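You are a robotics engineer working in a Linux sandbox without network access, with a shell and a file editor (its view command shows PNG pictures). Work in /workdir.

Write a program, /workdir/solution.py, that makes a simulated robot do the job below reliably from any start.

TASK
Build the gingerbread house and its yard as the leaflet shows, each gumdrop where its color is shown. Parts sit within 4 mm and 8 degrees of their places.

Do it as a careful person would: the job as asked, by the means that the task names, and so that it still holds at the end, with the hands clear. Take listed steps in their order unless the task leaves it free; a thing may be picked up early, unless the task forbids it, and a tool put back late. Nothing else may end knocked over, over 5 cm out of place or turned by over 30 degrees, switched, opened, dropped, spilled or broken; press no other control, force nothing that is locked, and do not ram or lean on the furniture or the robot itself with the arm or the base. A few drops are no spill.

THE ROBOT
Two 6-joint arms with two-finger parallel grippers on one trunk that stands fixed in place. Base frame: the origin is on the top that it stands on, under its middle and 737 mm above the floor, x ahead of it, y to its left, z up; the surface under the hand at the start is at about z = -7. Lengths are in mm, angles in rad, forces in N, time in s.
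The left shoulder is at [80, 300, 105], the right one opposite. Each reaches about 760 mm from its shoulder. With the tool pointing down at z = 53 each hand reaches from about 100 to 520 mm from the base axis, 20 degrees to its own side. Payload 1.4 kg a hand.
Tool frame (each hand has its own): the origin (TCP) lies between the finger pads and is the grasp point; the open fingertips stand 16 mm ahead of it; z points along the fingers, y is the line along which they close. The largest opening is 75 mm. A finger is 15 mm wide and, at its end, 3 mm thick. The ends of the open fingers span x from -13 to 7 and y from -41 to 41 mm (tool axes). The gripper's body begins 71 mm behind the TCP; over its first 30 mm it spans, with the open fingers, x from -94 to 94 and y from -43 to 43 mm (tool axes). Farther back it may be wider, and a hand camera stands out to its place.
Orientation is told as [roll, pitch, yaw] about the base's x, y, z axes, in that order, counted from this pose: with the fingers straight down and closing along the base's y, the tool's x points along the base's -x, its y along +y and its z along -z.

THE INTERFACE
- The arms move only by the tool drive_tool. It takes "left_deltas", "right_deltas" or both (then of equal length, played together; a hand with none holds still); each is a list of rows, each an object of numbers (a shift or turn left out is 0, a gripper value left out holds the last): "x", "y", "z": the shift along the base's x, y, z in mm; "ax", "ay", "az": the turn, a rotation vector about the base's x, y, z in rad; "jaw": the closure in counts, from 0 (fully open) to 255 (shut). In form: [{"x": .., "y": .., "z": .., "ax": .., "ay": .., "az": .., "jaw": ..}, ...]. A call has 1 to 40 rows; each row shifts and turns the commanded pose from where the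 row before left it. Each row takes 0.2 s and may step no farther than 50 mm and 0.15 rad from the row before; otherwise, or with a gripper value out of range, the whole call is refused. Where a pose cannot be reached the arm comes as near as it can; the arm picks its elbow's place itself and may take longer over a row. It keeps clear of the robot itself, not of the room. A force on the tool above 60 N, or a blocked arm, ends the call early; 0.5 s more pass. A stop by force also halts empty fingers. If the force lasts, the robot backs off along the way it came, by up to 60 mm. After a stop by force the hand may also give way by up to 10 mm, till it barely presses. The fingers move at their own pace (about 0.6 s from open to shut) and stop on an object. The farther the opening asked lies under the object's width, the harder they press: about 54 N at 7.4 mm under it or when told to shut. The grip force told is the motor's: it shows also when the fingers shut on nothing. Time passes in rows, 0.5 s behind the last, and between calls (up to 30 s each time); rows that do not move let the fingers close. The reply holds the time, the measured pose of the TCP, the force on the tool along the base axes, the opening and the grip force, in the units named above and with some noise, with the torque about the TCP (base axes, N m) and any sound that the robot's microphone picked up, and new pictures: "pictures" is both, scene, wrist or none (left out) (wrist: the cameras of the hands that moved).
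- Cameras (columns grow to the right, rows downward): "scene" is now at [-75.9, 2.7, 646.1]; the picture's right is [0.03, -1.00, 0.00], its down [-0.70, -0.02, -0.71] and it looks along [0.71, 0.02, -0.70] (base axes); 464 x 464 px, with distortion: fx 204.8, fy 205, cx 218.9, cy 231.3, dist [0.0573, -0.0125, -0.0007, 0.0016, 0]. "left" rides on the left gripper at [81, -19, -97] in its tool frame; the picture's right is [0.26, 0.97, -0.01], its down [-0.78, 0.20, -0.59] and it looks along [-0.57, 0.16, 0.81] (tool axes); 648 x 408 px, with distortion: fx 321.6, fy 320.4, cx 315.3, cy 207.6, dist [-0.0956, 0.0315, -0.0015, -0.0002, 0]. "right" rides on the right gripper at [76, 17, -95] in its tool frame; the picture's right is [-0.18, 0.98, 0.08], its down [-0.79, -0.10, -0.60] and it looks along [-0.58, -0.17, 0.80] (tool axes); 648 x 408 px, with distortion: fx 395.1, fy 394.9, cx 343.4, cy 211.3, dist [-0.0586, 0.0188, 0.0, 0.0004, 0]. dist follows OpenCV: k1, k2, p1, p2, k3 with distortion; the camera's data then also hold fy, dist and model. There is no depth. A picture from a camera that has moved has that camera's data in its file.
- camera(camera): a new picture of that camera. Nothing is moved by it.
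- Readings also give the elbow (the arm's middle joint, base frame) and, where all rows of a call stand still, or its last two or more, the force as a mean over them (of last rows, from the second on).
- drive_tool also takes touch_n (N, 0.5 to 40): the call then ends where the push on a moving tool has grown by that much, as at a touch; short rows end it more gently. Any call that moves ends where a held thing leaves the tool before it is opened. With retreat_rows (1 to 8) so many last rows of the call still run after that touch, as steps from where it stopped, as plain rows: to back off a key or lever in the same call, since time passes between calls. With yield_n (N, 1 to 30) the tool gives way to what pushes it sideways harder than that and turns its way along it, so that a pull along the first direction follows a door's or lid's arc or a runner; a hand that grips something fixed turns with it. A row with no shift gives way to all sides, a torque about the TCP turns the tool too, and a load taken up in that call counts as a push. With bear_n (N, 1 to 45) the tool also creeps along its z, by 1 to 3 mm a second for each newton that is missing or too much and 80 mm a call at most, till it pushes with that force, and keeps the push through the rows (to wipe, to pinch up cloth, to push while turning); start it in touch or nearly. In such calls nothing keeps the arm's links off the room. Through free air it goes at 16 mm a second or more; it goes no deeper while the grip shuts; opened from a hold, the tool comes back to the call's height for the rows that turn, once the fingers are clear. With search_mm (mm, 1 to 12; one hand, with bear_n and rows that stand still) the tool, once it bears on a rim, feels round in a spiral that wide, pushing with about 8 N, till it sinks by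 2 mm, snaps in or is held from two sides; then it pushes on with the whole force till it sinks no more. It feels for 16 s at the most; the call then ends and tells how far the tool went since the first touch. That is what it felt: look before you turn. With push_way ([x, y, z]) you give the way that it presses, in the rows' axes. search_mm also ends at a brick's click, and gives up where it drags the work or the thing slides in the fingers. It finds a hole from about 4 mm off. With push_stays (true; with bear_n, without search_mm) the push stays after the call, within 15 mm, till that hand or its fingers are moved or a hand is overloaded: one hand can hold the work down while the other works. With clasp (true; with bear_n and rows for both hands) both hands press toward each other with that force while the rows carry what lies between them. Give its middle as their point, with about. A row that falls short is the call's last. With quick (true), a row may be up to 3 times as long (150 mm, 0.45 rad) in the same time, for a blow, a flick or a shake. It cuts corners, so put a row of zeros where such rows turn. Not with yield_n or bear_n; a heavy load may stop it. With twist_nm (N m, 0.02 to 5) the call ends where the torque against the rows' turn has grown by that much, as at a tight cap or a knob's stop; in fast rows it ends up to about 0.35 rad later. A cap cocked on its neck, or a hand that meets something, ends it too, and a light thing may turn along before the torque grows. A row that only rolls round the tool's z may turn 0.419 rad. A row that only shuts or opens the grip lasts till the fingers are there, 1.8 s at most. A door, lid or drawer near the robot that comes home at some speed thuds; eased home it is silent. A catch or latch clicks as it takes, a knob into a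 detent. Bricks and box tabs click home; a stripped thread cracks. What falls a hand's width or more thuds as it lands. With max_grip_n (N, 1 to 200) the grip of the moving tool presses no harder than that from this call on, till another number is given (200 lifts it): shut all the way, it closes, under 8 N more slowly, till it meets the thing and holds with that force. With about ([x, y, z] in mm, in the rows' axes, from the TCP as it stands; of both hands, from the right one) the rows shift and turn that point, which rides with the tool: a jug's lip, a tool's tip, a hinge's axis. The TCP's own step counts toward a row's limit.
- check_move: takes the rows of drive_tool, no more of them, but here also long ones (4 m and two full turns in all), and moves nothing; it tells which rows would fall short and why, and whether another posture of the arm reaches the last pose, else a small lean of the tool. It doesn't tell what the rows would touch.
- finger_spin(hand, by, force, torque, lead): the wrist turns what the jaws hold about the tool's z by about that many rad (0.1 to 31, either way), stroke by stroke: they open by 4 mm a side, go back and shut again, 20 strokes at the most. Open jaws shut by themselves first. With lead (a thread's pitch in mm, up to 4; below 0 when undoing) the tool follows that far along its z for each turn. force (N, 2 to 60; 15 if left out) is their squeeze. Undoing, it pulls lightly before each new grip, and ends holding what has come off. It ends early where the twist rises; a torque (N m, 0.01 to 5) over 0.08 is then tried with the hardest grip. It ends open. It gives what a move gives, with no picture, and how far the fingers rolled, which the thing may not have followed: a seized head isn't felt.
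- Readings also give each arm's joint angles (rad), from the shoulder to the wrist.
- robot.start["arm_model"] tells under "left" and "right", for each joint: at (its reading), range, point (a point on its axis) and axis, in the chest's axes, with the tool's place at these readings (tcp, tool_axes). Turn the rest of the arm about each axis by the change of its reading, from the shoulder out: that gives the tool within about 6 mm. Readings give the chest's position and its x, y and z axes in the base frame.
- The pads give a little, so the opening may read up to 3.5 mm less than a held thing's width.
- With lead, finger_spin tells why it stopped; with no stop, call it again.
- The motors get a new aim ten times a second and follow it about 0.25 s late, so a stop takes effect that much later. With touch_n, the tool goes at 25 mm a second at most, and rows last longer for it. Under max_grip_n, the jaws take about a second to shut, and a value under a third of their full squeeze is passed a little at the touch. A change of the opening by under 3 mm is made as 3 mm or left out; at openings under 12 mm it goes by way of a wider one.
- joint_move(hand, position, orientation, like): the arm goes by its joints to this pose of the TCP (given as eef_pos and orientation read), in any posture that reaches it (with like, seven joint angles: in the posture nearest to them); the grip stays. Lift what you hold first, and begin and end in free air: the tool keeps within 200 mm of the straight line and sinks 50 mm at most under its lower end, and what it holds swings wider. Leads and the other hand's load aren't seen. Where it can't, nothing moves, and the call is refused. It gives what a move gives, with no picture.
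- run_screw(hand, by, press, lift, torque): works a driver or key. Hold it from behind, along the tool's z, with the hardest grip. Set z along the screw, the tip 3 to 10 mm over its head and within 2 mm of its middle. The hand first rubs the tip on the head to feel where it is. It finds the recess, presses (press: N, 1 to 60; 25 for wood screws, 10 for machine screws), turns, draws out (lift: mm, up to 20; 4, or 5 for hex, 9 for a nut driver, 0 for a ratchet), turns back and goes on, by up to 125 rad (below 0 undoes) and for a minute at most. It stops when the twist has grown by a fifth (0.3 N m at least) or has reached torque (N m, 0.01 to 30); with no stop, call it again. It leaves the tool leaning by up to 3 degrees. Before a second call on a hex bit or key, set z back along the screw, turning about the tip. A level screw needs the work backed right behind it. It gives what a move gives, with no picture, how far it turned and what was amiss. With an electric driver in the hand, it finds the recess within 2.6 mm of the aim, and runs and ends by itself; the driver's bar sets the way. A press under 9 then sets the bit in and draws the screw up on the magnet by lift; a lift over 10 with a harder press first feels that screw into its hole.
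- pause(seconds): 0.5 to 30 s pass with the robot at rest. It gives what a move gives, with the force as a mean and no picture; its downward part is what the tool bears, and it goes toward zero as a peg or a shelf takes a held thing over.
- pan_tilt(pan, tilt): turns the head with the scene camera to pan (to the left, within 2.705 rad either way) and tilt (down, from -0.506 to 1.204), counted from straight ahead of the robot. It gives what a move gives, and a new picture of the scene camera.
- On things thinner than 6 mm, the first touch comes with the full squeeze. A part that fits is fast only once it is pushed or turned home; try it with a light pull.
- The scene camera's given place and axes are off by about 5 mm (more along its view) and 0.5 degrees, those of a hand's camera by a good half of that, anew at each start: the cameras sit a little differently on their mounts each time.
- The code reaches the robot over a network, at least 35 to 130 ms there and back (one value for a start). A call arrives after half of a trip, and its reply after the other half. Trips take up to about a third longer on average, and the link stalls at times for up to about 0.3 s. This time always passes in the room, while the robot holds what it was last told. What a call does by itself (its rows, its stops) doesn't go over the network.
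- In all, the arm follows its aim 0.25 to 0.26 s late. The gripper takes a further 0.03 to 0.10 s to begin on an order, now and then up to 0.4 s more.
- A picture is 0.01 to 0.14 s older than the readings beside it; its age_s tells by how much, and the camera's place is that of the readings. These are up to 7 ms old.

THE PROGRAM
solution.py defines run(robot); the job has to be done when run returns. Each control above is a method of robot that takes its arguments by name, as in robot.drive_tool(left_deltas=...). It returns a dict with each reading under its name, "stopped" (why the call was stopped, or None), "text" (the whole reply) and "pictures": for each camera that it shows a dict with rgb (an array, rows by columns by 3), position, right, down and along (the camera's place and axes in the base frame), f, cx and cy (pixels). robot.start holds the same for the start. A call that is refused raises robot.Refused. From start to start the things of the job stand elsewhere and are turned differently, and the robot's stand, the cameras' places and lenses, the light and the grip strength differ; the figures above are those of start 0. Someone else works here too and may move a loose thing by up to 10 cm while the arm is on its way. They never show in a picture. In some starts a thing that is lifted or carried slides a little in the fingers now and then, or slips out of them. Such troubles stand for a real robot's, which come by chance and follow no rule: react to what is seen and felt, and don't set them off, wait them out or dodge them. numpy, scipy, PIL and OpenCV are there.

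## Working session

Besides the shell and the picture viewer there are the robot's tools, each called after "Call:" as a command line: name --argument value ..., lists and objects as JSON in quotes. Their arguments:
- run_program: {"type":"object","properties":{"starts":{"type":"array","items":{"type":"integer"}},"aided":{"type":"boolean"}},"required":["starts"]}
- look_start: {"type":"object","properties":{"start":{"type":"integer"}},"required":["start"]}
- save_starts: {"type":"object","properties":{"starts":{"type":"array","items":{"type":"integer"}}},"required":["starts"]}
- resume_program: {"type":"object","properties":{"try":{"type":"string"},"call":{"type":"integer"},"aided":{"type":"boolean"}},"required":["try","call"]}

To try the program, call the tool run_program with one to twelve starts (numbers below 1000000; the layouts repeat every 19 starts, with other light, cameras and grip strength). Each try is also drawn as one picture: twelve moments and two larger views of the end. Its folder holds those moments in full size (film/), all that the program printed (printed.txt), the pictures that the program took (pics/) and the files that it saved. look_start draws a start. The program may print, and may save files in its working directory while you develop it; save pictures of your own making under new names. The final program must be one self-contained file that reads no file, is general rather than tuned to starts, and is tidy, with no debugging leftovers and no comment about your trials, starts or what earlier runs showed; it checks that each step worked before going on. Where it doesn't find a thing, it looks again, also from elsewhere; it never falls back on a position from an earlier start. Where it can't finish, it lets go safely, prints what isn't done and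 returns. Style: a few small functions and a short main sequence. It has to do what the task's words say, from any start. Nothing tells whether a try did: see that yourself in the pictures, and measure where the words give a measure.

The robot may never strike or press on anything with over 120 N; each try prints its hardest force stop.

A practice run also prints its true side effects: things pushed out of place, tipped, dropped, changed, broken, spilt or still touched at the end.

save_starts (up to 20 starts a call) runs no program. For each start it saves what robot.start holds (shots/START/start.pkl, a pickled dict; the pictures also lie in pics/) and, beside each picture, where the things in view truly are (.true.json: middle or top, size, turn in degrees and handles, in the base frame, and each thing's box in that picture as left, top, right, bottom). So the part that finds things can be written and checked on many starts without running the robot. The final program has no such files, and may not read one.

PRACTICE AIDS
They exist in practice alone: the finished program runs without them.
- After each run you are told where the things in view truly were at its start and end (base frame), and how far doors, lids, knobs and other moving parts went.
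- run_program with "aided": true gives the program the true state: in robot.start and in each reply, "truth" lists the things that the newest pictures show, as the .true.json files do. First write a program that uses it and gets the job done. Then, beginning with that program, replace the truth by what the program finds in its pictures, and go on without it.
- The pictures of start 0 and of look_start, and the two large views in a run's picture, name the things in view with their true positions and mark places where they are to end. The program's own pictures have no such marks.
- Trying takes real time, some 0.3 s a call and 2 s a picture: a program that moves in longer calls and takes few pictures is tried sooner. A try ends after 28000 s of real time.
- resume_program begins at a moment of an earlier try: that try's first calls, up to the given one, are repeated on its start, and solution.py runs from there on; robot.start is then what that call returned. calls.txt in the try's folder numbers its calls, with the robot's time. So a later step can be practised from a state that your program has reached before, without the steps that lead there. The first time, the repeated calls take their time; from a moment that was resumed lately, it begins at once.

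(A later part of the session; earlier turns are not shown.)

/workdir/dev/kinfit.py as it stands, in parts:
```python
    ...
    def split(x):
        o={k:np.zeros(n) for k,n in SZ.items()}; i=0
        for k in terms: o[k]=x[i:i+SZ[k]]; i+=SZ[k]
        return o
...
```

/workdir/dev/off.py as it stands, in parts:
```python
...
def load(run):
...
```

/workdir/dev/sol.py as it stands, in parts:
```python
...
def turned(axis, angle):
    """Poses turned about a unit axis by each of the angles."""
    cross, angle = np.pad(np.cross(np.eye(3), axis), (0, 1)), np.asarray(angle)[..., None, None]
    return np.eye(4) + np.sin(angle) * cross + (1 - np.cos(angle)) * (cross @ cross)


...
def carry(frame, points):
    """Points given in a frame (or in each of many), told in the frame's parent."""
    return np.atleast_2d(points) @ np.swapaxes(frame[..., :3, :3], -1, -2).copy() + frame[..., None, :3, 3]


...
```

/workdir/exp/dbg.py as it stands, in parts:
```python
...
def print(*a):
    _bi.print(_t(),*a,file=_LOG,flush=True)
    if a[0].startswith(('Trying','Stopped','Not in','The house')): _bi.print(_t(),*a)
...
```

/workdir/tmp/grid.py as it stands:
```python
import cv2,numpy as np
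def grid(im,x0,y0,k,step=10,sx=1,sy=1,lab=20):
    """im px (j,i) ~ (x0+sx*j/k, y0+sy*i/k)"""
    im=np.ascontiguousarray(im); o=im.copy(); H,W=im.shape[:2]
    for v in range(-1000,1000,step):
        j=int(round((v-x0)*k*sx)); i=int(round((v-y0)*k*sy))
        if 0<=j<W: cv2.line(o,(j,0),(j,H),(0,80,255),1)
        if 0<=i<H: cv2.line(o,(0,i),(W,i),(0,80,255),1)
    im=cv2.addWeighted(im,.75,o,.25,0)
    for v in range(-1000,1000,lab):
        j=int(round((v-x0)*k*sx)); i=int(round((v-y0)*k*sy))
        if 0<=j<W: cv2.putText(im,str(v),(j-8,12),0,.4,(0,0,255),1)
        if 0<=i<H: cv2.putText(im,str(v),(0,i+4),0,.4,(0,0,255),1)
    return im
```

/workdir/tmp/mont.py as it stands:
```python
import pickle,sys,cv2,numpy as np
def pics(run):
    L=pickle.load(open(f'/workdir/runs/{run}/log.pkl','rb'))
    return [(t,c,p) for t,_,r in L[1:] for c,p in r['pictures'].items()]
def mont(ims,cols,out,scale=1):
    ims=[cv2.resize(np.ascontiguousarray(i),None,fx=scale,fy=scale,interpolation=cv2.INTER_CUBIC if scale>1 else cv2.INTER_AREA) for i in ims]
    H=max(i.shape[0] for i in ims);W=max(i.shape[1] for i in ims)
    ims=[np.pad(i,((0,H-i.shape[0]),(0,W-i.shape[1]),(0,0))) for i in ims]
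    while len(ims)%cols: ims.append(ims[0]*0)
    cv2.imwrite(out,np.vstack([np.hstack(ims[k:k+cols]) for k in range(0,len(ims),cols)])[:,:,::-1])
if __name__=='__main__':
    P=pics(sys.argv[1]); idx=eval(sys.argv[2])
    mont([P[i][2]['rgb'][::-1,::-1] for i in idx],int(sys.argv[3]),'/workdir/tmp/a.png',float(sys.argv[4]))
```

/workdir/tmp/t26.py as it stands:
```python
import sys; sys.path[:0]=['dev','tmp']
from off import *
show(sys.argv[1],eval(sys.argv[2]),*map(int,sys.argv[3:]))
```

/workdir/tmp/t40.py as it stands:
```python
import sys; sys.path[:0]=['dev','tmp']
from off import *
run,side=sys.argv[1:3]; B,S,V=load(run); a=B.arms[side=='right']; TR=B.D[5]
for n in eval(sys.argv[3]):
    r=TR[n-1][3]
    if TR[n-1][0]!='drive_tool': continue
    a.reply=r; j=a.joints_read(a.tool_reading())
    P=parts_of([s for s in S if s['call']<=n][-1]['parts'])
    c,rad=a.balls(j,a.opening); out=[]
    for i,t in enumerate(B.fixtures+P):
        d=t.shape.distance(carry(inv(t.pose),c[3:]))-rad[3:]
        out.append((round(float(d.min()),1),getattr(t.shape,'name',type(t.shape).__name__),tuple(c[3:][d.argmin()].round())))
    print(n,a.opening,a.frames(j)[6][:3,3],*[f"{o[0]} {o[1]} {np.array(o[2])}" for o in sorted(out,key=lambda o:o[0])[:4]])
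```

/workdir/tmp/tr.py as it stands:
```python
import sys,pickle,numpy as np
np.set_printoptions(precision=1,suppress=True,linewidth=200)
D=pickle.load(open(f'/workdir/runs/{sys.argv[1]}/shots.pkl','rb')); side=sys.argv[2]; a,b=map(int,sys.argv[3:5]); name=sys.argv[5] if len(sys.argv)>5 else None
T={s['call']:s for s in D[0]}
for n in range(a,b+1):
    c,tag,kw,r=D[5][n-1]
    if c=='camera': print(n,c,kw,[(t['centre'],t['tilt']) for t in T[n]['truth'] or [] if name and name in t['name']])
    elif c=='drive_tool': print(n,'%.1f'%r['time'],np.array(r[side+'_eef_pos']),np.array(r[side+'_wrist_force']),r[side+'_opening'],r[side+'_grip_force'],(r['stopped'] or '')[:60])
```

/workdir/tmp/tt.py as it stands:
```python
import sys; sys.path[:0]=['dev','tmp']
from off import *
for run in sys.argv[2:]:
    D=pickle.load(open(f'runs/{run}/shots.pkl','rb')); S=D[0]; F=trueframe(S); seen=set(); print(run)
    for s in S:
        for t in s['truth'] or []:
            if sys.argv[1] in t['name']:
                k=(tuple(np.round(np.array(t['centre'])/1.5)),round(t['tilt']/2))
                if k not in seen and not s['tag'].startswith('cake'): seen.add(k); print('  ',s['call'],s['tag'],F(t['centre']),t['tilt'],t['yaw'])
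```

Call:
run_program --starts '[43,53,50,6]' --aided true

```text
start 43: the program ran to its end; ended at 2021 s after 1072 calls; force stops 0; side effects: none; picture: runs/031_start43/film.png
truly, at the start (base frame, mm): gingerbread gable middle [410.0, 200.0, 62.0], turned 93.0 degrees; gingerbread wall middle [279.0, 193.0, 41.0], turned 93.0 degrees; gingerbread fence middle [401.0, 345.0, 25.0], turned 95.0 degrees; gingerbread tree middle [293.0, 324.0, 44.0], turned -99.0 degrees; gingerbread roof middle [303.0, -260.0, 27.0], turned -85.0 degrees; gingerbread gable middle [462.0, 199.0, 62.0], turned 96.0 degrees; gingerbread wall middle [345.0, 196.0, 41.0], turned 93.0 degrees; gingerbread fence middle [453.0, 332.0, 25.0], turned 98.0 degrees; gingerbread tree middle [337.0, 327.0, 44.0], turned 93.0 degrees; gingerbread roof middle [380.0, -262.0, 27.0], turned 98.0 degrees; chocolate ridge middle [478.0, -243.0, 23.0], turned 87.0 degrees; wafer chimney middle [511.0, -288.0, 30.0], turned -120.0 degrees; green gumdrop middle [306.0, -462.0, 6.0], turned 11.0 degrees; yellow gumdrop middle [541.0, -103.0, 19.0], turned 178.0 degrees; purple gumdrop middle [501.0, -169.0, 19.0], turned -57.0 degrees; marzipan pumpkin middle [439.0, -344.0, 23.0], turned -20.0 degrees
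truly, at the end (base frame, mm): gingerbread gable middle [412.0, -26.0, 69.0], turned 97.0 degrees; gingerbread wall middle [369.0, 7.0, 48.0], turned -173.0 degrees; gingerbread fence middle [252.0, 33.0, 33.0], turned 96.0 degrees; gingerbread tree middle [383.0, -128.0, 51.0], turned -87.0 degrees; gingerbread roof middle [377.0, -68.0, 98.0], turned -174.0 degrees; gingerbread gable middle [334.0, -34.0, 69.0], turned 97.0 degrees; gingerbread wall middle [378.0, -68.0, 48.0], turned -174.0 degrees; gingerbread fence middle [268.0, -119.0, 33.0], turned 96.0 degrees; gingerbread tree middle [363.0, 67.0, 51.0], turned -84.0 degrees; gingerbread roof middle [371.0, 8.0, 98.0], turned -174.0 degrees; chocolate ridge middle [374.0, -30.0, 115.0], turned 6.0 degrees; wafer chimney middle [374.0, -30.0, 128.0], turned -72.0 degrees; red gumdrop middle [297.0, -20.0, 26.0], turned -1.0 degrees; yellow gumdrop middle [261.0, -23.0, 26.0], turned -106.0 degrees; purple gumdrop middle [265.0, -61.0, 26.0], turned 164.0 degrees; marzipan pumpkin middle [311.0, -114.0, 30.0], turned 172.0 degrees
[561] Trying again: the right arm has no free way.
[1072] The house and its yard are built.

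start 53: the program ran to its end; ended at 4386 s after 1770 calls; force stops 0; side effects: ginger yellow broken; picture: runs/031_start53/film.png
truly, at the start (base frame, mm): gingerbread gable middle [342.0, 237.0, 60.0], turned 92.0 degrees; gingerbread wall middle [226.0, 221.0, 38.0], turned 91.0 degrees; gingerbread fence middle [382.0, 339.0, 22.0], turned 84.0 degrees; gingerbread roof middle [248.0, -241.0, 24.0], turned 79.0 degrees; gingerbread gable middle [405.0, 231.0, 60.0], turned 86.0 degrees; gingerbread wall middle [293.0, 221.0, 38.0], turned 91.0 degrees; gingerbread fence middle [406.0, 359.0, 22.0], turned 84.0 degrees; gingerbread tree middle [307.0, 354.0, 41.0], turned 82.0 degrees; gingerbread roof middle [337.0, -231.0, 24.0], turned 90.0 degrees; chocolate ridge middle [414.0, -243.0, 19.0], turned 100.0 degrees; wafer chimney middle [459.0, -180.0, 27.0], turned -161.0 degrees; green gumdrop middle [176.0, -255.0, 15.0], turned -75.0 degrees; purple gumdrop middle [364.0, -453.0, 4.0], turned 156.0 degrees; marzipan pumpkin middle [435.0, -401.0, 19.0], turned 143.0 degrees; pastry work board middle [324.0, -11.0, 7.0], turned -89.0 degrees; iced cake board middle [290.0, -11.0, 14.0], turned -89.0 degrees
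truly, at the end (base frame, mm): gingerbread gable middle [279.0, -10.0, 68.0], turned 90.0 degrees; gingerbread wall middle [319.0, 29.0, 46.0], turned -180.0 degrees; gingerbread fence middle [201.0, 68.0, 29.0], turned -89.0 degrees; gingerbread tree middle [321.0, -110.0, 49.0], turned -89.0 degrees; gingerbread roof middle [320.0, -49.0, 97.0], turned 0.0 degrees; gingerbread gable middle [361.0, -10.0, 68.0], turned 91.0 degrees; gingerbread wall middle [320.0, -49.0, 46.0], turned -180.0 degrees; gingerbread fence middle [203.0, -91.0, 29.0], turned -89.0 degrees; gingerbread tree middle [318.0, 91.0, 49.0], turned -90.0 degrees; gingerbread roof middle [321.0, 30.0, 97.0], turned -180.0 degrees; chocolate ridge middle [320.0, -10.0, 115.0], turned -179.0 degrees; wafer chimney middle [320.0, -11.0, 129.0], turned -133.0 degrees; yellow gumdrop middle [205.0, 8.0, 24.0], turned -40.0 degrees; purple gumdrop middle [206.0, -31.0, 23.0], turned -108.0 degrees; marzipan pumpkin middle [248.0, -90.0, 27.0], turned 42.0 degrees; iced cake board middle [291.0, -11.0, 14.0], turned -89.0 degrees
[723] Trying again: the pumpkin slipped out of the fingers.
[1070] Trying again: the pumpkin isn't where it was.
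[1284] Trying again: the fingers missed the yellow gumdrop.
[1315] Trying again: the yellow gumdrop isn't where it was.
[1381] Trying again: the yellow gumdrop isn't where it was.
[1450] Trying again: no hand can take the yellow gumdrop to its place.
[1533] Trying again: the purple gumdrop slipped out of the fingers.
[1701] Trying again: the yellow gumdrop isn't where it was.
[1770] The house and its yard are built.

start 50: the program ran to its end; ended at 1729 s after 911 calls; force stops 0; side effects: none; picture: runs/031_start50/film.png
truly, at the start (base frame, mm): gingerbread gable middle [351.0, 242.0, 63.0], turned 86.0 degrees; gingerbread wall middle [218.0, 250.0, 41.0], turned 86.0 degrees; gingerbread fence middle [337.0, 382.0, 25.0], turned 73.0 degrees; gingerbread roof middle [184.0, -206.0, 27.0], turned 68.0 degrees; gingerbread gable middle [406.0, 249.0, 63.0], turned 86.0 degrees; gingerbread wall middle [309.0, 242.0, 41.0], turned 87.0 degrees; gingerbread fence middle [446.0, 371.0, 25.0], turned 95.0 degrees; gingerbread tree middle [293.0, 379.0, 44.0], turned 86.0 degrees; gingerbread roof middle [279.0, -220.0, 27.0], turned 85.0 degrees; chocolate ridge middle [367.0, -229.0, 23.0], turned -95.0 degrees; wafer chimney middle [400.0, -290.0, 30.0], turned 92.0 degrees; red gumdrop middle [286.0, -373.0, 19.0], turned -72.0 degrees; green gumdrop middle [448.0, -311.0, 7.0], turned -26.0 degrees; purple gumdrop middle [404.0, -152.0, 19.0], turned 6.0 degrees; pastry work board middle [298.0, 16.0, 10.0], turned -94.0 degrees; iced cake board middle [265.0, 18.0, 17.0], turned -94.0 degrees
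truly, at the end (base frame, mm): gingerbread gable middle [334.0, 13.0, 70.0], turned 87.0 degrees; gingerbread wall middle [295.0, 54.0, 49.0], turned 176.0 degrees; gingerbread fence middle [183.0, 102.0, 33.0], turned -94.0 degrees; gingerbread tree middle [288.0, -83.0, 52.0], turned 86.0 degrees; gingerbread roof middle [292.0, -23.0, 99.0], turned 177.0 degrees; gingerbread gable middle [253.0, 18.0, 70.0], turned 87.0 degrees; gingerbread wall middle [291.0, -22.0, 49.0], turned 177.0 degrees; gingerbread fence middle [173.0, -54.0, 33.0], turned 86.0 degrees; gingerbread tree middle [301.0, 115.0, 52.0], turned -94.0 degrees; gingerbread roof middle [297.0, 55.0, 99.0], turned 177.0 degrees; chocolate ridge middle [294.0, 17.0, 117.0], turned 176.0 degrees; wafer chimney middle [294.0, 17.0, 130.0], turned 144.0 degrees; red gumdrop middle [220.0, 40.0, 26.0], turned -119.0 degrees; green gumdrop middle [217.0, 3.0, 26.0], turned -121.0 degrees; yellow gumdrop middle [183.0, 42.0, 26.0], turned 69.0 degrees; purple gumdrop middle [181.0, 5.0, 26.0], turned 161.0 degrees
[911] The house and its yard are built.

start 6: the program ran to its end; ended at 1792 s after 910 calls; force stops 0; side effects: none; picture: runs/031_start6/film.png
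truly, at the start (base frame, mm): gingerbread gable middle [333.0, 216.0, 56.0], turned 90.0 degrees; gingerbread wall middle [214.0, 206.0, 34.0], turned -88.0 degrees; gingerbread fence middle [328.0, 342.0, 18.0], turned 89.0 degrees; gingerbread tree middle [213.0, 340.0, 37.0], turned 91.0 degrees; gingerbread roof middle [234.0, -250.0, 20.0], turned 98.0 degrees; gingerbread gable middle [433.0, 201.0, 56.0], turned 96.0 degrees; gingerbread wall middle [281.0, 207.0, 34.0], turned 91.0 degrees; gingerbread fence middle [414.0, 342.0, 18.0], turned 90.0 degrees; gingerbread tree middle [294.0, 328.0, 37.0], turned 99.0 degrees; gingerbread roof middle [319.0, -236.0, 20.0], turned 98.0 degrees; chocolate ridge middle [384.0, -253.0, 15.0], turned 87.0 degrees; wafer chimney middle [175.0, -246.0, 23.0], turned -81.0 degrees; red gumdrop middle [487.0, -395.0, -1.0], turned -90.0 degrees; yellow gumdrop middle [453.0, -165.0, 12.0], turned 102.0 degrees; purple gumdrop middle [425.0, -249.0, 12.0], turned 40.0 degrees; marzipan pumpkin middle [164.0, -459.0, 5.0], turned 145.0 degrees
truly, at the end (base frame, mm): gingerbread gable middle [267.0, -23.0, 63.0], turned 91.0 degrees; gingerbread wall middle [307.0, 16.0, 42.0], turned 1.0 degrees; gingerbread fence middle [190.0, 55.0, 25.0], turned -89.0 degrees; gingerbread tree middle [309.0, -123.0, 45.0], turned 90.0 degrees; gingerbread roof middle [307.0, -61.0, 92.0], turned 1.0 degrees; gingerbread gable middle [348.0, -22.0, 63.0], turned 91.0 degrees; gingerbread wall middle [308.0, -61.0, 42.0], turned -179.0 degrees; gingerbread fence middle [192.0, -102.0, 25.0], turned -89.0 degrees; gingerbread tree middle [306.0, 77.0, 45.0], turned 91.0 degrees; gingerbread roof middle [309.0, 16.0, 92.0],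 turned -179.0 degrees; chocolate ridge middle [308.0, -22.0, 110.0], turned 1.0 degrees; wafer chimney middle [308.0, -22.0, 124.0], turned -96.0 degrees; red gumdrop middle [231.0, -4.0, 19.0], turned 162.0 degrees; green gumdrop middle [232.0, -42.0, 19.0], turned 25.0 degrees; yellow gumdrop middle [195.0, -4.0, 19.0], turned -88.0 degrees; purple gumdrop middle [195.0, -43.0, 19.0], turned -146.0 degrees
[632] Trying again: no hand can take the red gumdrop to its place.
[910] The house and its yard are built.
```

```bash
cd /workdir; export OMP_NUM_THREADS=1; python3 tmp/tt.py cake 031_start{43,53,50,6}; python3 tmp/tt.py tree 031_start43 | tail -n +5; grep "cake\|REBASE" runs/031_start43/log.txt | cut -c1-150 | awk 'NR%3==0 || /REBASE/'; sed -n '/^\[54[0-9]\]/,$p' runs/031_start43/log.txt | grep -v "held\|judge\|cake\|grip\|True" | cut -c1-150
```

```text
031_start43
   46 survey [0.26 0.94 0.8 ] 0 -87.0
   751 put red gumdrop [ 0.08 -2.15  0.8 ] 0 -86.0
   843 put green gumdrop [-1.07 -4.14  0.8 ] 0 -86.0
   1005 check [-2.04 -3.06  0.8 ] 0 -87.0
031_start53
   46 survey [-0.58 -0.75 -0.34] 0 -89.0
   244 put wall [ 0.41 -0.76 -0.34] 0 -89.0
031_start50
   44 survey [ 0.42  0.57 -0.23] 0 -94.0
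   603 put tree [ 28.89 102.48  60.56] 0 -87.0
   609 put tree [ 30.89 101.34  44.08] 0 -87.0
   619 put tree [ 30.83 100.31  34.8 ] 0 -87.0
   645 put tree [  31.29 -104.09   56.44] 0 -88.0
   648 put tree [ 29.59 -97.8   45.11] 0 -87.0
   658 put tree [ 30.56 -98.88  46.14] 1 -87.0
   670 put tree [ 29.53 -98.82  34.8 ] 0 -87.0
   751 put red gumdrop [  30.44 -100.94   34.8 ] 0 -87.0
   751 put red gumdrop [28.59 97.34 34.8 ] 1 -86.0
   843 put green gumdrop [  30.32 -103.     34.8 ] 0 -86.0
   843 put green gumdrop [20.3  96.79 34.8 ] 12 -86.0
   887 put yellow gumdrop [20.24 95.76 34.8 ] 12 -86.0
   969 put tree [  21.06 -102.46   34.8 ] 12 -87.0
   969 put tree [26.47 96.43 63.65] 1 -86.0
   975 put tree [27.56 97.4  43.05] 0 -86.0
   979 put tree [25.56 98.55 45.11] 0 -86.0
   1035 put tree [  27.23 -102.82   59.53] 1 -87.0
   1035 put tree [17.28 98.   34.8 ] 0 -84.0
   1039 put tree [  27.17 -103.85   45.11] 0 -87.0
   1046 put tree [  26.14 -103.79   46.14] 0 -87.0
   1054 put tree [  26.14 -103.79   34.8 ] 0 -87.0
[166] cake l q0.48 (0.2 -0.7 0.0 | -0.0 -0.0 -0.1) trim (-0.8 0.2 -1.7 | 0.3 0.2 -0.1) (0.1 0.2 0.4 | -0.1 0.1 0.1)
[318] cake r q0.61 (0.8 -0.7 0.0 | 0.0 -0.0 -0.1) trim (0.3 -0.3 0.3 | 0.5 1.0 -0.1) (-0.3 -0.3 -1.7 | 0.0 0.5 0.3)
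[454] cake l q0.49 (-0.0 -1.2 0.0 | -0.0 -0.0 -0.2) trim (0.7 -0.4 -0.3 | 0.7 1.2 -0.1) (-1.5 -1.0 -0.5 | -0.2 1.0 0.2)
[565] cake l q0.48 (0.1 -1.0 -0.0 | -0.0 -0.0 0.2) trim (1.0 1.0 -0.6 | 1.0 1.5 -0.2) (-0.6 -0.3 -0.4 | -0.2 1.0 0.3)
[674] cake r q0.59 (0.8 0.0 0.0 | -0.0 -0.0 -0.2) trim (-0.1 0.3 -0.7 | 1.3 1.8 -0.1) (-1.4 -1.5 -1.1 | -0.1 1.5 0.4)
[758] cake l q0.49 (-0.4 -3.3 -0.0 | -0.0 -0.0 0.7) trim (-0.4 0.0 -0.5 | 1.4 1.9 -0.1) (-1.3 -1.9 -1.2 | -0.5 1.6 0.6)
[758] REBASE (-0.4 -2.8 0.0 | 0.0 0.0 0.7)
[847] cake r q0.59 (-0.7 -1.0 0.0 | 0.0 -0.0 0.4) trim (0.6 0.4 0.0 | 1.6 1.8 -0.1) (-0.7 -2.2 -1.3 | -0.4 2.0 0.7)
[894] REBASE (-1.4 -2.1 0.0 | 0.0 0.0 0.5)
[992] cake l q0.50 (-1.0 -0.2 0.0 | -0.0 0.0 -1.2) trim (-1.5 -0.0 -1.4 | 1.5 2.1 -0.3) (-0.9 -3.0 -2.0 | -0.5 2.2 1.0)
[995] REBASE (-0.6 0.8 0.0 | 0.0 0.0 -1.1)
[1011] cake r q0.58 (0.3 0.4 0.0 | -0.0 -0.0 0.1) trim (-1.7 -0.2 -0.9 | 1.4 2.2 -0.3) (-0.5 -2.4 -2.3 | -0.6 2.3 1.0)
[1061] REBASE (-5.0 -0.7 0.0 | 0.0 0.0 2.7)
[557]    lower -0.3,0.6,5.9/0 -0.3,0.5,2.3/0 -0.2,0.2,0.7/4
[561] Trying again: the right arm has no free way.
[582] INSPECT tree [  4.  364.9  26. ] moved 1.8 tilt 0 q0.43 m0.38
[582]   PLAN left cost 0.4 to [ 28.8 100.2   0. ] hold [-0.  -4.5 45.7] tilts 20 20
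[616]    lower 0.2,0.4,8.4/0 -0.0,0.4,3.7/0 0.2,-0.1,1.1/1 0.1,-0.2,0.7/0
[627] INSPECT tree [-40.4 364.5  25.8] moved 1.4 tilt 0 q0.45 m0.61
[627]   PLAN right cost 1.7 to [  28.8 -100.2    0. ] hold [ 0.  10.2 48.6] tilts 50 50
[667]    lower -0.1,0.1,7.4/-1 -0.4,0.0,4.2/0 -0.2,-0.2,0.7/-0 0.3,-0.1,0.5/0
[678] INSPECT pumpkin [  71.7 -329.1    7.9] moved 1.5 tilt 0 q0.45 m0.47
[678]   PLAN right cost 1.1 to [-43.5 -78.9   0. ] hold [-0.4  0.4 22.6] tilts 10 10
[706]    lower -0.5,-0.9,2.9/1 0.3,0.5,0.5/1
[717] INSPECT red gumdrop [ 131.8 -410.6    3.5] moved 1.2 tilt 0 q0.55 m0.68
[717]   PLAN right cost 2.5 to [-48.2  19.2   0. ] hold [-4.4  7.6 20.6] tilts 50 50
[748]    lower 0.7,-0.4,5.4/0 0.1,0.3,3.2/-0 0.2,0.3,1.9/1
[758] REBASE (-0.4 -2.8 0.0 | 0.0 0.0 0.7)
[763] INSPECT green gumdrop [ -76.6 -438.9   -8.8] moved 1.9 tilt 92 q0.66 m0.84
[763]   PLAN right cost 1.3 to [-188.3  -56.7  -16. ] hold [-11.8   0.   12.7] tilts 22 43
[796]    lower 0.7,0.2,3.4/1 0.6,0.9,-0.0/-0
[807] INSPECT green gumdrop [-188.4  -59.8  -10.3] moved 8.6 tilt 0 q0.59 m0.85
[807]   PLAN right cost 2.0 to [-48.2 -19.2   0. ] hold [ 1.  -0.6 24.9] tilts 30 30
[840]    lower -0.1,-0.2,4.5/0 0.3,0.4,1.5/0 1.0,-0.3,0.6/1
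[852] INSPECT yellow gumdrop [187.5 -87.2   2.5] moved 3.3 tilt 0 q0.61 m0.58
[852]   PLAN right cost 1.6 to [-84.8  19.2   0. ] hold [ 1.6 -1.6 23.5] tilts 20 20
[884]    lower -0.7,-0.8,3.6/1 -0.5,-0.6,1.5/1
[894] REBASE (-1.4 -2.1 0.0 | 0.0 0.0 0.5)
[899] INSPECT purple gumdrop [ 142.  -150.9    4.5] moved 1.1 tilt 0 q0.60 m0.76
[899]   PLAN right cost 1.3 to [-84.8 -19.2   0. ] hold [-1.1 -1.1 24. ] tilts 0 0
[927]    lower 0.5,0.7,4.8/-0 0.1,0.2,1.7/-0 0.2,-0.1,-0.8/2
[948] INSPECT tree [23.7 99.7 32.3] moved 6.8 tilt 13 q0.51 m0.58
[948]   SITS tree False [-5.2 -0.5 -2.2] tilt 12.5 yaw -0.5
[954] INSPECT tree [23.  99.4 32.8] moved 0.9 tilt 13 q0.46 m0.48
[954]   SITS tree False [-5.9 -0.8 -1.7] tilt 12.5 yaw -1.7
[954]   PLAN left cost 0.2 to [ 28.8 100.2   0. ] hold [-0.  -4.5 45.7] tilts 23 20
[985]    lower 0.0,-0.0,7.6/1 0.8,-0.3,2.8/-1 1.5,-0.6,0.4/2
[995] REBASE (-0.6 0.8 0.0 | 0.0 0.0 -1.1)
[1009] INSPECT tree [ 22.  -99.5  34.9] moved 7.8 tilt 13 q0.55 m0.58
[1009]   SITS tree False [-6.8  0.7  0.4] tilt 12.7 yaw 0.2
[1015] INSPECT tree [ 22.3 -99.3  34.7] moved 0.4 tilt 13 q0.53 m0.53
[1015]   SITS tree False [-6.5  0.9  0.2] tilt 12.7 yaw 3.3
[1015]   PLAN right cost 0.3 to [  28.8 -100.2    0. ] hold [-0.   4.5 45.7] tilts 23 20
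[1051]    lower 0.2,0.9,8.3/-0 -0.6,0.3,3.6/0 -0.5,0.3,-0.2/1
[1061] REBASE (-5.0 -0.7 0.0 | 0.0 0.0 2.7)
[1072] The house and its yard are built.
[1072] END pictures 295 cpu 228 time 2020.9Traceback (most recent call last):
  File "/workdir/tmp/tt.py", line 4, in <module>
    D=pickle.load(open(f'runs/{run}/shots.pkl','rb')); S=D[0]; F=trueframe(S); seen=set(); print(run)
                                                                 ~~~~~~~~~^^^
  File "/workdir/dev/off.py", line 109, in trueframe
    cake=[t for s in S for t in s['truth'] or [] if 'cake' in t['name']][0]
         ~~~~~~~~~~~~~~~~~~~~~~~~~~~~~~~~~~~~~~~~~~~~~~~~~~~~~~~~~~~~~~~^^^
IndexError: list index out of range
```

```bash
cd /workdir; export OMP_NUM_THREADS=1; sed -n '/^\[69[0-9]\]/,$p' runs/031_start53/log.txt | grep -v "held\|judge [24]\|cake\|SITS.*True" | cut -c1-190
```

```text
[697]    lower 0.5,0.2,7.9/-0 -0.6,0.4,4.6/0 0.2,0.9,1.4/0 0.5,0.7,1.4/2
[708] INSPECT pumpkin [ 140.2 -390.2    6. ] moved 1.2 tilt 0 q0.53 m0.50
[708]   PLAN right cost 1.2 to [-43.5 -78.9   0. ] hold [-0.2  0.9 24.5] tilts 10 10
[713]    judge 1 (-0.4 -0.1 -0.0 | -0.0 -0.0 0.0) q0.43 m0.46
[720]    grip True w28.2 27.6/1.7 27.4/3.8
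[723] Trying again: the pumpkin slipped out of the fingers.
[740] INSPECT chimney [ 29.3  -0.5 114.4] moved 0.4 tilt 1 q0.60 m0.00
[743] INSPECT chimney [ 29.4  -0.4 114.1] moved 0.3 tilt 1 q0.55 m0.16
[749] INSPECT pumpkin [ 210.4 -371.6  245.4] moved 83.4 tilt 5 q0.14 m0.00
[751] INSPECT pumpkin [ 165.3 -426.8  292.4] moved 3.5 tilt 31 q0.12 m-0.02
[765] FOUND 17 pictures 218 pumpkin [ 120.5 -526.2  120.2]
[772] INSPECT pumpkin [  77.5 -614.8    1.3] moved 154.4 tilt 0 q0.16 m0.00
[775] INSPECT pumpkin [ 174.8 -539.   136.7] moved 58.1 tilt 83 q0.20 m0.25
[789] FOUND 17 pictures 228 pumpkin [ 187.6 -537.6   90. ]
[796] INSPECT pumpkin [ 234.7 -555.7  108.9] moved 53.9 tilt 15 q0.28 m0.39
[799] INSPECT pumpkin [ 234.6 -555.8  109.5] moved 0.6 tilt 15 q0.24 m0.39
[802] INSPECT pumpkin [ 239.  -623.5    1.3] moved 127.6 tilt 0 q0.21 m0.00
[816] FOUND 17 pictures 239 pumpkin [-119.3  -56.6   24.6]
[855] FOUND 17 pictures 255 pumpkin [-6.8 46.9 68.3]
[862] INSPECT pumpkin [-2.7 43.6 63.9] moved 6.8 tilt 115 q0.25 m0.00
[865] INSPECT pumpkin [20.  11.7 74.2] moved 44.6 tilt 133 q0.32 m0.00
[903] FOUND 17 pictures 274 pumpkin [72.4 32.6 81.5]
[911] INSPECT pumpkin [74.2 24.8 85. ] moved 8.7 tilt 41 q0.36 m0.00
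[914] INSPECT pumpkin [71.9 31.5 81.2] moved 1.3 tilt 41 q0.30 m0.00
[952] FOUND 16 pictures 293 chimney [ 29.4  -0.4 114.1]
[970] FOUND 17 pictures 300 pumpkin [  40.5 -420.4   11.7]
[976] INSPECT pumpkin [  72.8 -367.7   19.4] moved 62.2 tilt 0 q0.27 m-0.11
[978] INSPECT pumpkin [  84.5 -456.7  -35.9] moved 74.3 tilt 112 q0.23 m0.25
[997] FOUND 17 pictures 313 pumpkin [-37.6 -61.8  13.7]
[1037] FOUND 16 pictures 329 chimney [ 29.4  -0.4 114.1]
[1055] FOUND 17 pictures 336 pumpkin [  46.2 -419.3    3.1]
[1061] INSPECT pumpkin [ 114.2 -426.1   17.5] moved 69.8 tilt 0 q0.27 m0.16
[1063] INSPECT pumpkin [ 115.1 -423.2   21. ] moved 71.3 tilt 24 q0.41 m0.17
[1065] INSPECT pumpkin [ 157.7 -459.8   55.8] moved 66.0 tilt 19 q0.55 m0.49
[1065]   PLAN right cost 1.4 to [-43.5 -78.9   0. ] hold [-2.3 -4.  23.4] tilts 21 30
[1070]    judge 1 (-0.0 0.0 -0.0 | -0.0 -0.0 -0.0) q0.00 m-0.80
[1070] Trying again: the pumpkin isn't where it was.
[1088] INSPECT pumpkin [ 252.1 -420.4   -3.7] moved 118.4 tilt 0 q0.53 m0.49
[1090] INSPECT pumpkin [ 252.2 -420.8   -4. ] moved 0.5 tilt 0 q0.56 m0.39
[1090]   PLAN right cost 1.4 to [-43.5 -78.9   0. ] hold [-4.  -2.3 23.4] tilts 30 30
[1095]    judge 1 (-0.0 0.6 -0.1 | -0.0 -0.0 -0.0) q0.46 m0.50
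[1106]    grip True w28.2 27.4/1.4 27.0/3.3
[1124]    lower -0.4,-1.2,3.9/0 -0.8,0.0,0.5/0 -0.8,-0.3,0.6/2
[1135] INSPECT red gumdrop [ -35.4 -443.4   -9.7] moved 2.0 tilt 92 q0.57 m0.67
[1135]   PLAN right cost 1.2 to [157.4 126.6  -4. ] hold [-11.8   0.   12.7] tilts 22 41
[1140]    judge 1 (0.1 0.5 -0.0 | 0.0 0.0 -0.0) q0.67 m0.70
[1147]    grip True w15.6 15.2/0.2 14.6/2.2
[1167]    lower 0.0,-0.0,5.4/0
[1178] INSPECT red gumdrop [161.9 126.6   1.9] moved 9.3 tilt 0 q0.45 m0.60
[1178]   PLAN left cost 1.8 to [-48.2  19.2   0. ] hold [-1.1  1.1 24.9] tilts 20 20
[1183]    judge 1 (-0.3 -0.3 -0.0 | 0.0 0.0 0.0) q0.45 m0.50
[1190]    grip True w15.6 14.4/1.7 12.4/4.7
[1207]    lower 0.3,-0.8,5.0/-0 -0.1,-0.0,1.2/0 0.1,-0.6,-0.8/0
[1219] INSPECT green gumdrop [-116.2 -242.     0.8] moved 1.2 tilt 0 q0.60 m0.83
[1219]   PLAN right cost 1.8 to [-48.2 -19.2   0. ] hold [-1.1 -0.3 24.9] tilts 30 30
[1223]    judge 1 (-0.0 -0.7 -0.0 | -0.0 -0.0 0.0) q0.53 m0.66
[1228]    grip True w15.6 14.8/2.2
[1249]    lower 0.2,-0.3,5.1/-1 -0.1,-0.1,2.8/1
[1260] INSPECT yellow gumdrop [-141.9 -358.9  -10.4] moved 1.8 tilt 92 q0.68 m0.74
[1260]   PLAN right cost 2.5 to [-193.2  135.2  -11.8] hold [-13.1   3.5  13.9] tilts 19 12
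[1264]    judge 1 (0.6 -0.1 0.1 | -0.0 -0.0 0.0) q0.73 m0.77
[1282]    grip False w15.6 14.4/0.1 13.4/0.0 12.4/0.1 11.2/0.1 10.4/0.5
[1284] Trying again: the fingers missed the yellow gumdrop.
[1301] INSPECT chimney [ 29.3  -0.6 114.4] moved 0.3 tilt 1 q0.59 m0.00
[1304] INSPECT chimney [ 29.2  -0.5 114.2] moved 0.2 tilt 0 q0.54 m0.22
[1310] INSPECT yellow gumdrop [-142.3 -359.7   -9.7] moved 1.4 tilt 92 q0.41 m0.35
[1310]   PLAN right cost 3.6 to [-164.6  -56.1  -11.8] hold [-12.8   7.4   8.3] tilts 34 23
[1315]    judge 1 (0.1 -0.1 -0.0 | -0.0 -0.0 0.0) q0.17 m-0.06
[1315] Trying again: the yellow gumdrop isn't where it was.
[1333] INSPECT yellow gumdrop [-141.7 -363.2  -11. ] moved 3.8 tilt 92 q0.47 m0.39
[1333]   PLAN right cost 2.7 to [-165.7   86.   -11.8] hold [-13.9   3.7  14.1] tilts 17 8
[1337]    judge 1 (-0.2 0.9 0.0 | -0.0 -0.0 0.0) q0.45 m0.30
[1354]    grip True w15.6 14.2/0.1 13.0/0.1 11.8/0.0 10.6/0.4 9.6/3.3
[1365]    lower -0.5,0.7,5.1/0
[1368]    judge 1 (-0.1 -0.0 -0.0 | -0.0 0.0 0.0) q0.14 m-0.17
[1375] INSPECT yellow gumdrop [-174.2   75.   -16.7] moved 12.1 tilt 92 q0.50 m0.73
[1375]   PLAN right cost 3.0 to [-194.4  -62.5  -16. ] hold [-13.4   0.   16.6] tilts 42 23
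[1381]    judge 1 (-0.3 0.1 0.0 | 0.0 0.0 -0.0) q0.26 m0.21
[1381] Trying again: the yellow gumdrop isn't where it was.
[1402] FOUND 17 pictures 431 yellow gumdrop [-174.7   76.   -16.1]
[1408] INSPECT yellow gumdrop [-174.2   75.9  -16.1] moved 0.6 tilt 92 q0.54 m0.72
[1408]   PLAN left cost 3.3 to [-157.9  -57.7  -16. ] hold [-16.    0.    8.4] tilts 22 41
[1412]    judge 1 (0.2 0.0 0.0 | -0.0 -0.0 -0.0) q0.62 m0.76
[1419]    grip True w15.6 14.8/1.9 14.4/2.9
[1433]    lower -0.0,0.3,4.5/0 -0.2,0.9,0.8/-0 0.3,0.2,-1.0/-0
[1445] INSPECT yellow gumdrop [-158.6  -59.4   -9.1] moved 0.9 tilt 0 q0.34 m0.25
[1447] INSPECT yellow gumdrop [-157.7  -59.7   -9.4] moved 1.0 tilt 0 q0.33 m0.22
[1450] INSPECT yellow gumdrop [-156.   -54.7  -15.9] moved 8.4 tilt 176 q0.36 m0.29
[1450] Trying again: no hand can take the yellow gumdrop to its place.
[1469] INSPECT yellow gumdrop [-156.4  -54.6  -15.9] moved 0.4 tilt 176 q0.31 m0.36
[1471] INSPECT yellow gumdrop [-155.7  -54.4   -9.5] moved 6.4 tilt 0 q0.30 m0.36
[1473] INSPECT yellow gumdrop [-157.7  -57.9  -10.7] moved 4.2 tilt 0 q0.30 m0.34
[1473]   PLAN left cost 1.2 to [-84.8  19.2   0. ] hold [-0.8 -1.3 24. ] tilts 0 0
[1478]    judge 1 (0.1 -0.2 0.0 | -0.0 -0.0 -0.0) q0.25 m0.42
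[1486]    grip True w15.6 14.4/1.0 14.0/2.4
[1502]    lower -0.6,0.3,4.0/0 -0.6,0.9,0.4/-1 -0.5,0.9,-0.8/0
[1517] INSPECT purple gumdrop [  69.2 -441.6   -8.3] moved 0.9 tilt 0 q0.65 m0.79
[1517]   PLAN right cost 1.1 to [-84.8 -19.2   0. ] hold [-0.  -1.5 24. ] tilts 0 0
[1521]    judge 1 (0.4 -0.2 -0.0 | -0.0 -0.0 0.0) q0.47 m0.56
[1530]    grip True w15.6 14.8/1.3 14.4/2.4
[1533] Trying again: the purple gumdrop slipped out of the fingers.
[1550] INSPECT chimney [ 28.9  -0.3 114.5] moved 0.5 tilt 1 q0.62 m0.06
[1555] INSPECT yellow gumdrop [-82.4  19.    7. ] moved 2.4 tilt 137 q0.39 m0.27
[1555]   SITS yellow gumdrop False [ 2.4 -0.3 -2. ] tilt 137.5 yaw 2.8
[1562] INSPECT yellow gumdrop [-83.8  19.7   7.4] moved 1.6 tilt 0 q0.40 m0.13
[1570] INSPECT purple gumdrop [  69.4 -170.4  138.5] moved 46.8 tilt 85 q0.20 m0.00
[1572] INSPECT purple gumdrop [  12.6 -243.2    2. ] moved 134.7 tilt 92 q0.75 m0.77
[1574] INSPECT purple gumdrop [  11.3 -242.8    0.1] moved 2.3 tilt 92 q0.66 m0.79
[1574]   PLAN right cost 3.9 to [162.2 -57.5  -4. ] hold [-15.5   4.1   8.4] tilts 26 41
[1578]    judge 1 (-1.1 -1.0 0.0 | -0.0 -0.0 0.1) q0.56 m0.63
[1586]    grip True w15.6 15.2/1.0 14.8/3.6
[1602]    lower 0.7,0.4,6.1/-0
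[1617] INSPECT purple gumdrop [161.4 -60.3   1.2] moved 12.1 tilt 0 q0.56 m0.66
[1617]   PLAN right cost 1.2 to [-84.8 -19.2   0. ] hold [-1.3 -0.8 24. ] tilts 0 0
[1622]    judge 1 (-0.5 -0.2 -0.0 | -0.0 -0.0 -0.0) q0.44 m0.31
[1634]    grip True w15.6 15.0/1.1 14.4/2.7
[1654]    lower -0.2,0.0,4.4/0 0.1,0.2,1.1/2 -0.0,0.4,1.1/2
[1670]   SITS yellow gumdrop False [ 1.5  0.3 -3.1] tilt 0.1 yaw -4.5
[1675] INSPECT yellow gumdrop [-81.8  20.6   6. ] moved 2.6 tilt 26 q0.41 m0.40
[1675]   SITS yellow gumdrop False [ 3.1  1.4 -3. ] tilt 26.5 yaw 11.6
[1686] FOUND 17 pictures 516 yellow gumdrop [-81.6  20.3   6.7]
[1693] INSPECT yellow gumdrop [-70.2  11.  -11.7] moved 23.6 tilt 27 q0.43 m0.48
[1695] INSPECT yellow gumdrop [-83.1  20.4   7.2] moved 24.7 tilt 24 q0.44 m0.16
[1697] INSPECT yellow gumdrop [-83.   20.3   7. ] moved 0.2 tilt 24 q0.39 m0.09
[1697]   SITS yellow gumdrop False [ 1.8  1.  -2. ] tilt 24.3 yaw 11.0
[1697]   PLAN left cost 3.0 to [-84.8  19.2   0. ] hold [ 2.1  3.7 24.3] tilts 6 30
[1701]    judge 1 (0.8 0.2 -0.0 | -0.0 -0.0 -0.0) q0.33 m-0.14
[1701] Trying again: the yellow gumdrop isn't where it was.
[1722] INSPECT yellow gumdrop [-71.5  10.9 -10.6] moved 23.0 tilt 0 q0.38 m0.59
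[1725] INSPECT yellow gumdrop [-83.7  19.4   6.3] moved 22.5 tilt 92 q0.34 m0.22
[1728] INSPECT yellow gumdrop [-83.7  19.6   6.9] moved 0.7 tilt 16 q0.41 m0.21
[1728]   SITS yellow gumdrop False [ 1.1  0.4 -2.1] tilt 15.9 yaw 57.2
[1728]   PLAN left cost 3.8 to [-84.8  19.2   0. ] hold [ 1.1 -1.1 26. ] tilts 4 20
[1732]    judge 1 (-0.5 -0.2 0.0 | 0.0 0.0 -0.0) q0.47 m0.00
[1739]    grip True w15.6 15.2/1.2 14.4/2.1
[1753]    lower -0.3,-0.4,5.3/1 0.6,0.7,0.2/-1
[1770] The house and its yard are built.
[1770] END pictures 544 cpu 627 time 4385.9
```

```bash
cd /workdir && export OMP_NUM_THREADS=1; python3 tmp/tr.py 031_start53 right 1261 1276 yellow;  python3 tmp/tr.py 031_start53 left 1186 1193 red; python3 tmp/tr.py 031_start53 right 718 724 pump; python3 tmp/tr.py 031_start53 right 1528 1534 purple; python3 - <<'E'
import pickle
D=pickle.load(open('runs/031_start53/shots.pkl','rb'))
for n in (723,1533): print([l[:200] for l in D[5][n-1][3]['text'].split('\n') if not l.startswith(('left_','right_','chest','head','time','truth'))])
E
python3 tmp/t26.py 031_start53 "[1264,1315,1337,1381]" 3 60 4
```

```text
1261 2976.7 [ 209.5 -348.5   51.3] [ 0.  -0.9  0.1] 25.8 0.0 
1262 2982.6 [ 141.  -385.1   53.3] [-0.2 -0.7 -0.1] 25.8 0.0 
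1263 2983.6 [ 140.8 -384.2   49.4] [0.8 0.3 0.9] 25.8 0.0 
1264 camera {'camera': 'right'} [([151.0, -372.0, 2.0], 92)]
1265 2985.3 [ 144.2 -379.8   32.3] [-0.2 -0.6  0. ] 25.8 0.0 
1266 2986.5 [ 145.2 -377.9   24.3] [ 0.   0.7 -0.1] 25.8 0.1 
1267 2987.6 [ 149.3 -375.9   18.4] [ 0.9 -0.9  0.8] 25.8 0.0 
1268 2988.6 [ 149.8 -375.9   16.6] [-0.2 -0.4  0.4] 25.8 0.0 
1269 2989.7 [ 149.5 -376.3   16.5] [0.  0.6 1.9] 25.8 0.1 
1270 2990.7 [ 149.7 -376.4   16.4] [ 0.7 -0.5  3.1] 25.8 0.1 
1271 2991.8 [ 149.8 -376.    16.3] [-0.4 -0.3  5.7] 25.8 0.1 
1272 2992.8 [ 149.9 -376.3   16.2] [-0.2 -0.1  7.7] 25.6 0.0 
1273 2994.3 [ 150.1 -377.    15. ] [ 0.2 -0.2 -0.1] 14.4 0.1 stopped in row 1 (right hand): the held thing left the tool;
1274 2995.2 [ 149.9 -375.7   15.6] [0.5 0.4 2. ] 18.4 0.0 
1275 2996.2 [ 150.3 -376.8   15.3] [ 0.9  0.3 -0.7] 13.4 0.0 
1276 2997.3 [ 150.4 -376.5   15.4] [-1.1  0.2  3. ] 17.2 0.1 
1186 2795.8 [450.3 111.5  38.8] [1.2 0.6 1. ] 25.2 0.1 
1187 2796.9 [449.9 111.7  35.5] [-0.3  0.5  0.4] 25.2 0.1 
1188 2798.0 [450.  111.7  34.5] [0.3 0.2 0.5] 14.4 1.7 stopped in row 1 (left hand): the held thing left the tool; 
1189 2799.4 [450.1 112.1  34.6] [ 0.4  0.5 -0.5] 18.4 0.0 
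1190 2800.4 [450.2 111.9  34.7] [ 0.5 -0.7 -0.5] 12.4 4.7 stopped in row 1 (left hand): the held thing left the tool; 
1191 2801.6 [450.2 111.8  45.8] [ 0.3  0.  -0.3] 12.4 4.7 
1192 2803.0 [450.1 110.8  58.7] [-0.6  0.  -0.5] 12.4 4.4 
1193 2813.4 [315.  -15.1 231.2] [0.  0.3 1.4] 12.4 4.9 
718 1402.6 [ 435.3 -401.    30.9] [ 0.1 -0.8  0.3] 27.6 1.7 
719 1403.5 [ 435.5 -401.1   30.8] [ 0.3 -0.3  0.6] 31.6 0.1 
720 1404.5 [ 435.3 -400.6   30.8] [-0.3 -0.1  0.5] 27.4 3.8 
721 1405.8 [ 434.1 -401.1   41.6] [ 0.7 -0.1 -0.9] 27.4 3.7 
722 1407.2 [ 435.1 -401.3   55.3] [ 0.1  0.1 -0.7] 27.4 4.4 
723 1413.8 [ 455.2 -434.4  312.3] [-0.8  1.2 -1.7] 26.8 53.9 stopped in row 17 (right hand): the held thing left the tool
724 1420.3 [ 318.4 -338.9  279.1] [0.3 0.2 0.8] 26.8 53.5 
1528 3711.9 [ 364.9 -452.3   18.5] [-0.5 -0.6 -1. ] 14.8 1.3 
1529 3712.7 [ 364.9 -452.6   18.6] [ 2.9 -1.2 -0.2] 18.8 0.1 
1530 3713.8 [ 364.6 -452.6   18.5] [0.  0.6 1. ] 14.4 2.4 
1531 3715.0 [ 365.  -452.1   31.4] [-0.2  0.4 -0.9] 14.4 2.1 
1532 3716.5 [ 364.9 -451.3   42.9] [ 1.3  0.5 -1.1] 14.4 2.6 
1533 3725.5 [ 376.4 -208.8  131. ] [ 1.3 -0.7 -0.2] 14.0 0.2 stopped in row 40 (right hand): the held thing left the tool
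1534 3728.3 [ 318.3 -340.2  280. ] [-1.2  1.1 -1.7] 14.0 0.1 
["right joints allow a turn about the tool's z of: [0.0, -1.396]", 'stopped in row 17 (right hand): the held thing left the tool; the commanded pose is now the measured one']
["right joints allow a turn about the tool's z of: [2.269, -1.92]", 'stopped in row 40 (right hand): the held thing left the tool; the commanded pose is now the measured one']
```

View /workdir/tmp/a.png

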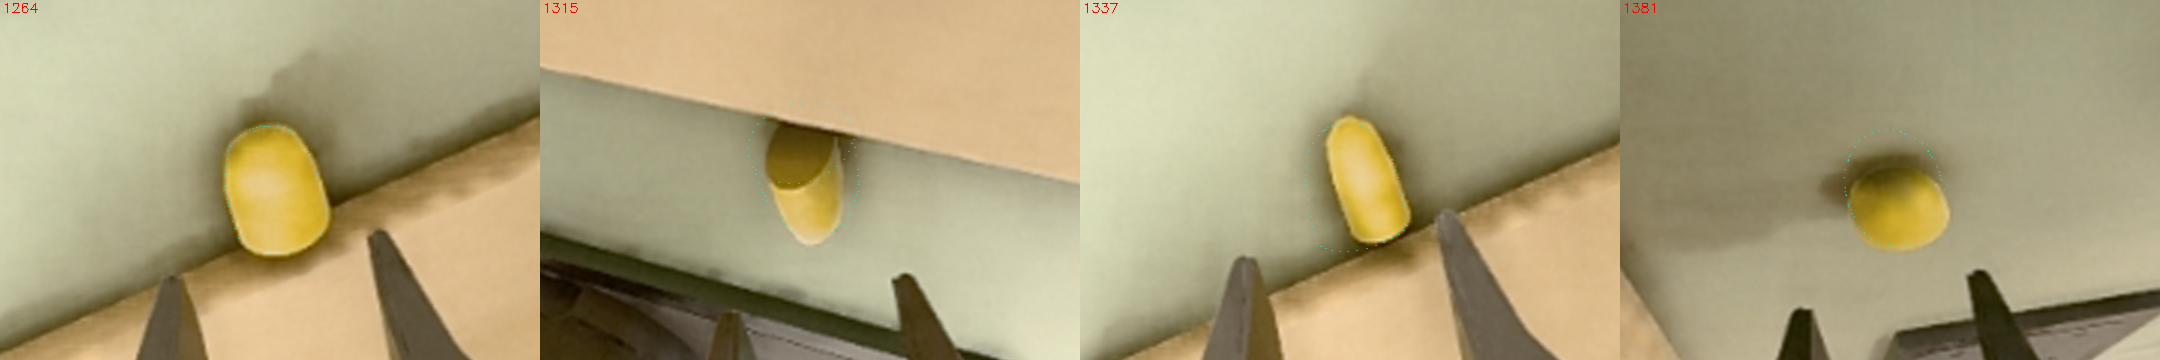

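```bash
cd /workdir && export OMP_NUM_THREADS=1; cat > tmp/t47.py <<'E'
import sys,glob,json; sys.path[:0]=['dev','tmp']
from off import *
for run in sorted(glob.glob('runs/03*')+glob.glob('runs/028*')+glob.glob('runs/01[56]*')):
    D=pickle.load(open(run+'/shots.pkl','rb')); T=[t for s in D[0] for t in s['truth'] or []]
    c=[t for t in T if 'cake' in t['name']][:1]; w=[t for t in T if 'work board' in t['name']][:1]
    if c and w:
        c,w=c[0],w[0]; k=sum(sorted(c['size'])[1:])/(259.9+221.3); d=carry(turned(Z,-np.radians((c['yaw']+45)%90-45)),np.subtract(w['centre'],c['centre']))[0]/k; s=np.sort(w['size'])/k
        print(run[5:],'k%.3f est%.3f'%(k,1+D[2][0][0][6]),'x %.1f %.1f y %.1f %.1f'%(d[0]-s[1]/2,d[0]+s[1]/2,d[1]-s[2]/2,d[1]+s[2]/2),np.sort(w['size']),c['yaw']-w['yaw'])
E
python3 tmp/t47.py; python3 tmp/t40.py 031_start53 right "range(1267,1270)"
```

```text
015_start39 k1.035 est1.033 x -125.1 192.8 y -423.6 422.8 [ 25. 329. 876.] 0.0
015_start40 k1.027 est1.027 x -124.6 192.9 y -423.6 423.9 [ 25. 326. 870.] 0.0
015_start43 k0.970 est0.973 x -124.6 192.7 y -423.2 423.8 [ 23. 308. 822.] 0.0
016_start45 k1.016 est1.019 x -125.4 192.4 y -424.3 423.9 [ 24. 323. 862.] 0.0
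016_start50 k0.989 est0.992 x -125.3 192.1 y -423.8 424.4 [ 24. 314. 839.] 0.0
016_start51 k0.970 est0.975 x -125.6 191.7 y -423.8 423.2 [ 23. 308. 822.] 0.0
016_start52 k1.004 est1.009 x -124.9 192.9 y -423.3 424.5 [ 24. 319. 851.] 0.0
016_start53 k1.006 est1.008 x -125.3 192.9 y -424.1 422.9 [ 24. 320. 852.] 0.0
016_start54 k1.004 est1.008 x -124.9 192.9 y -424.5 423.3 [ 24. 319. 851.] 0.0
016_start56 k0.993 est0.993 x -125.7 192.4 y -423.1 424.5 [ 24. 316. 842.] 0.0
028_start39 k1.035 est1.034 x -125.1 192.8 y -423.6 422.8 [ 25. 329. 876.] 0.0
028_start45 k1.016 est1.018 x -125.4 192.4 y -424.3 423.9 [ 24. 323. 862.] 0.0
028_start48 k1.025 est1.025 x -124.4 192.8 y -423.3 422.9 [ 25. 325. 867.] 0.0
028_start50 k0.989 est0.990 x -125.3 192.1 y -423.8 424.4 [ 24. 314. 839.] 0.0
030_start22 k1.031 est1.029 x -124.5 192.7 y -423.4 423.5 [ 25. 327. 873.] 0.0
030_start43 k0.970 est0.972 x -124.6 192.7 y -423.2 423.8 [ 23. 308. 822.] 0.0
030_start48 k1.025 est1.027 x -124.4 192.8 y -423.3 422.9 [ 25. 325. 867.] 0.0
030_start50 k0.989 est0.988 x -125.3 192.1 y -423.8 424.4 [ 24. 314. 839.] 0.0
031_start43 k0.970 est0.975 x -124.6 192.7 y -423.2 423.8 [ 23. 308. 822.] 0.0
031_start50 k0.989 est0.993 x -125.3 192.1 y -423.8 424.4 [ 24. 314. 839.] 0.0
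031_start53 k1.006 est1.005 x -125.3 192.9 y -424.1 422.9 [ 24. 320. 852.] 0.0
1267 25.8 [-146.34 -362.88    5.96] 4.7 yellow gumdrop [-136. -374.  -10.] 6.5 Block [-147. -373.  -12.] 6.8 Block [-133. -375.   -5.] 18.2 Block [-149. -359.   91.]
1268 25.8 [-145.84 -362.86    4.18] 4.6 yellow gumdrop [-135. -346.   -4.] 4.8 Block [-146. -373.  -14.] 5.5 Block [-130. -377.   -2.] 17.7 Block [-149. -358.   89.]
1269 25.8 [-146.14 -363.24    4.07] 4.2 yellow gumdrop [-135. -346.   -4.] 4.6 Block [-147. -373.  -14.] 5.6 Block [-130. -377.   -2.] 18.2 Block [-149. -359.   89.]
```

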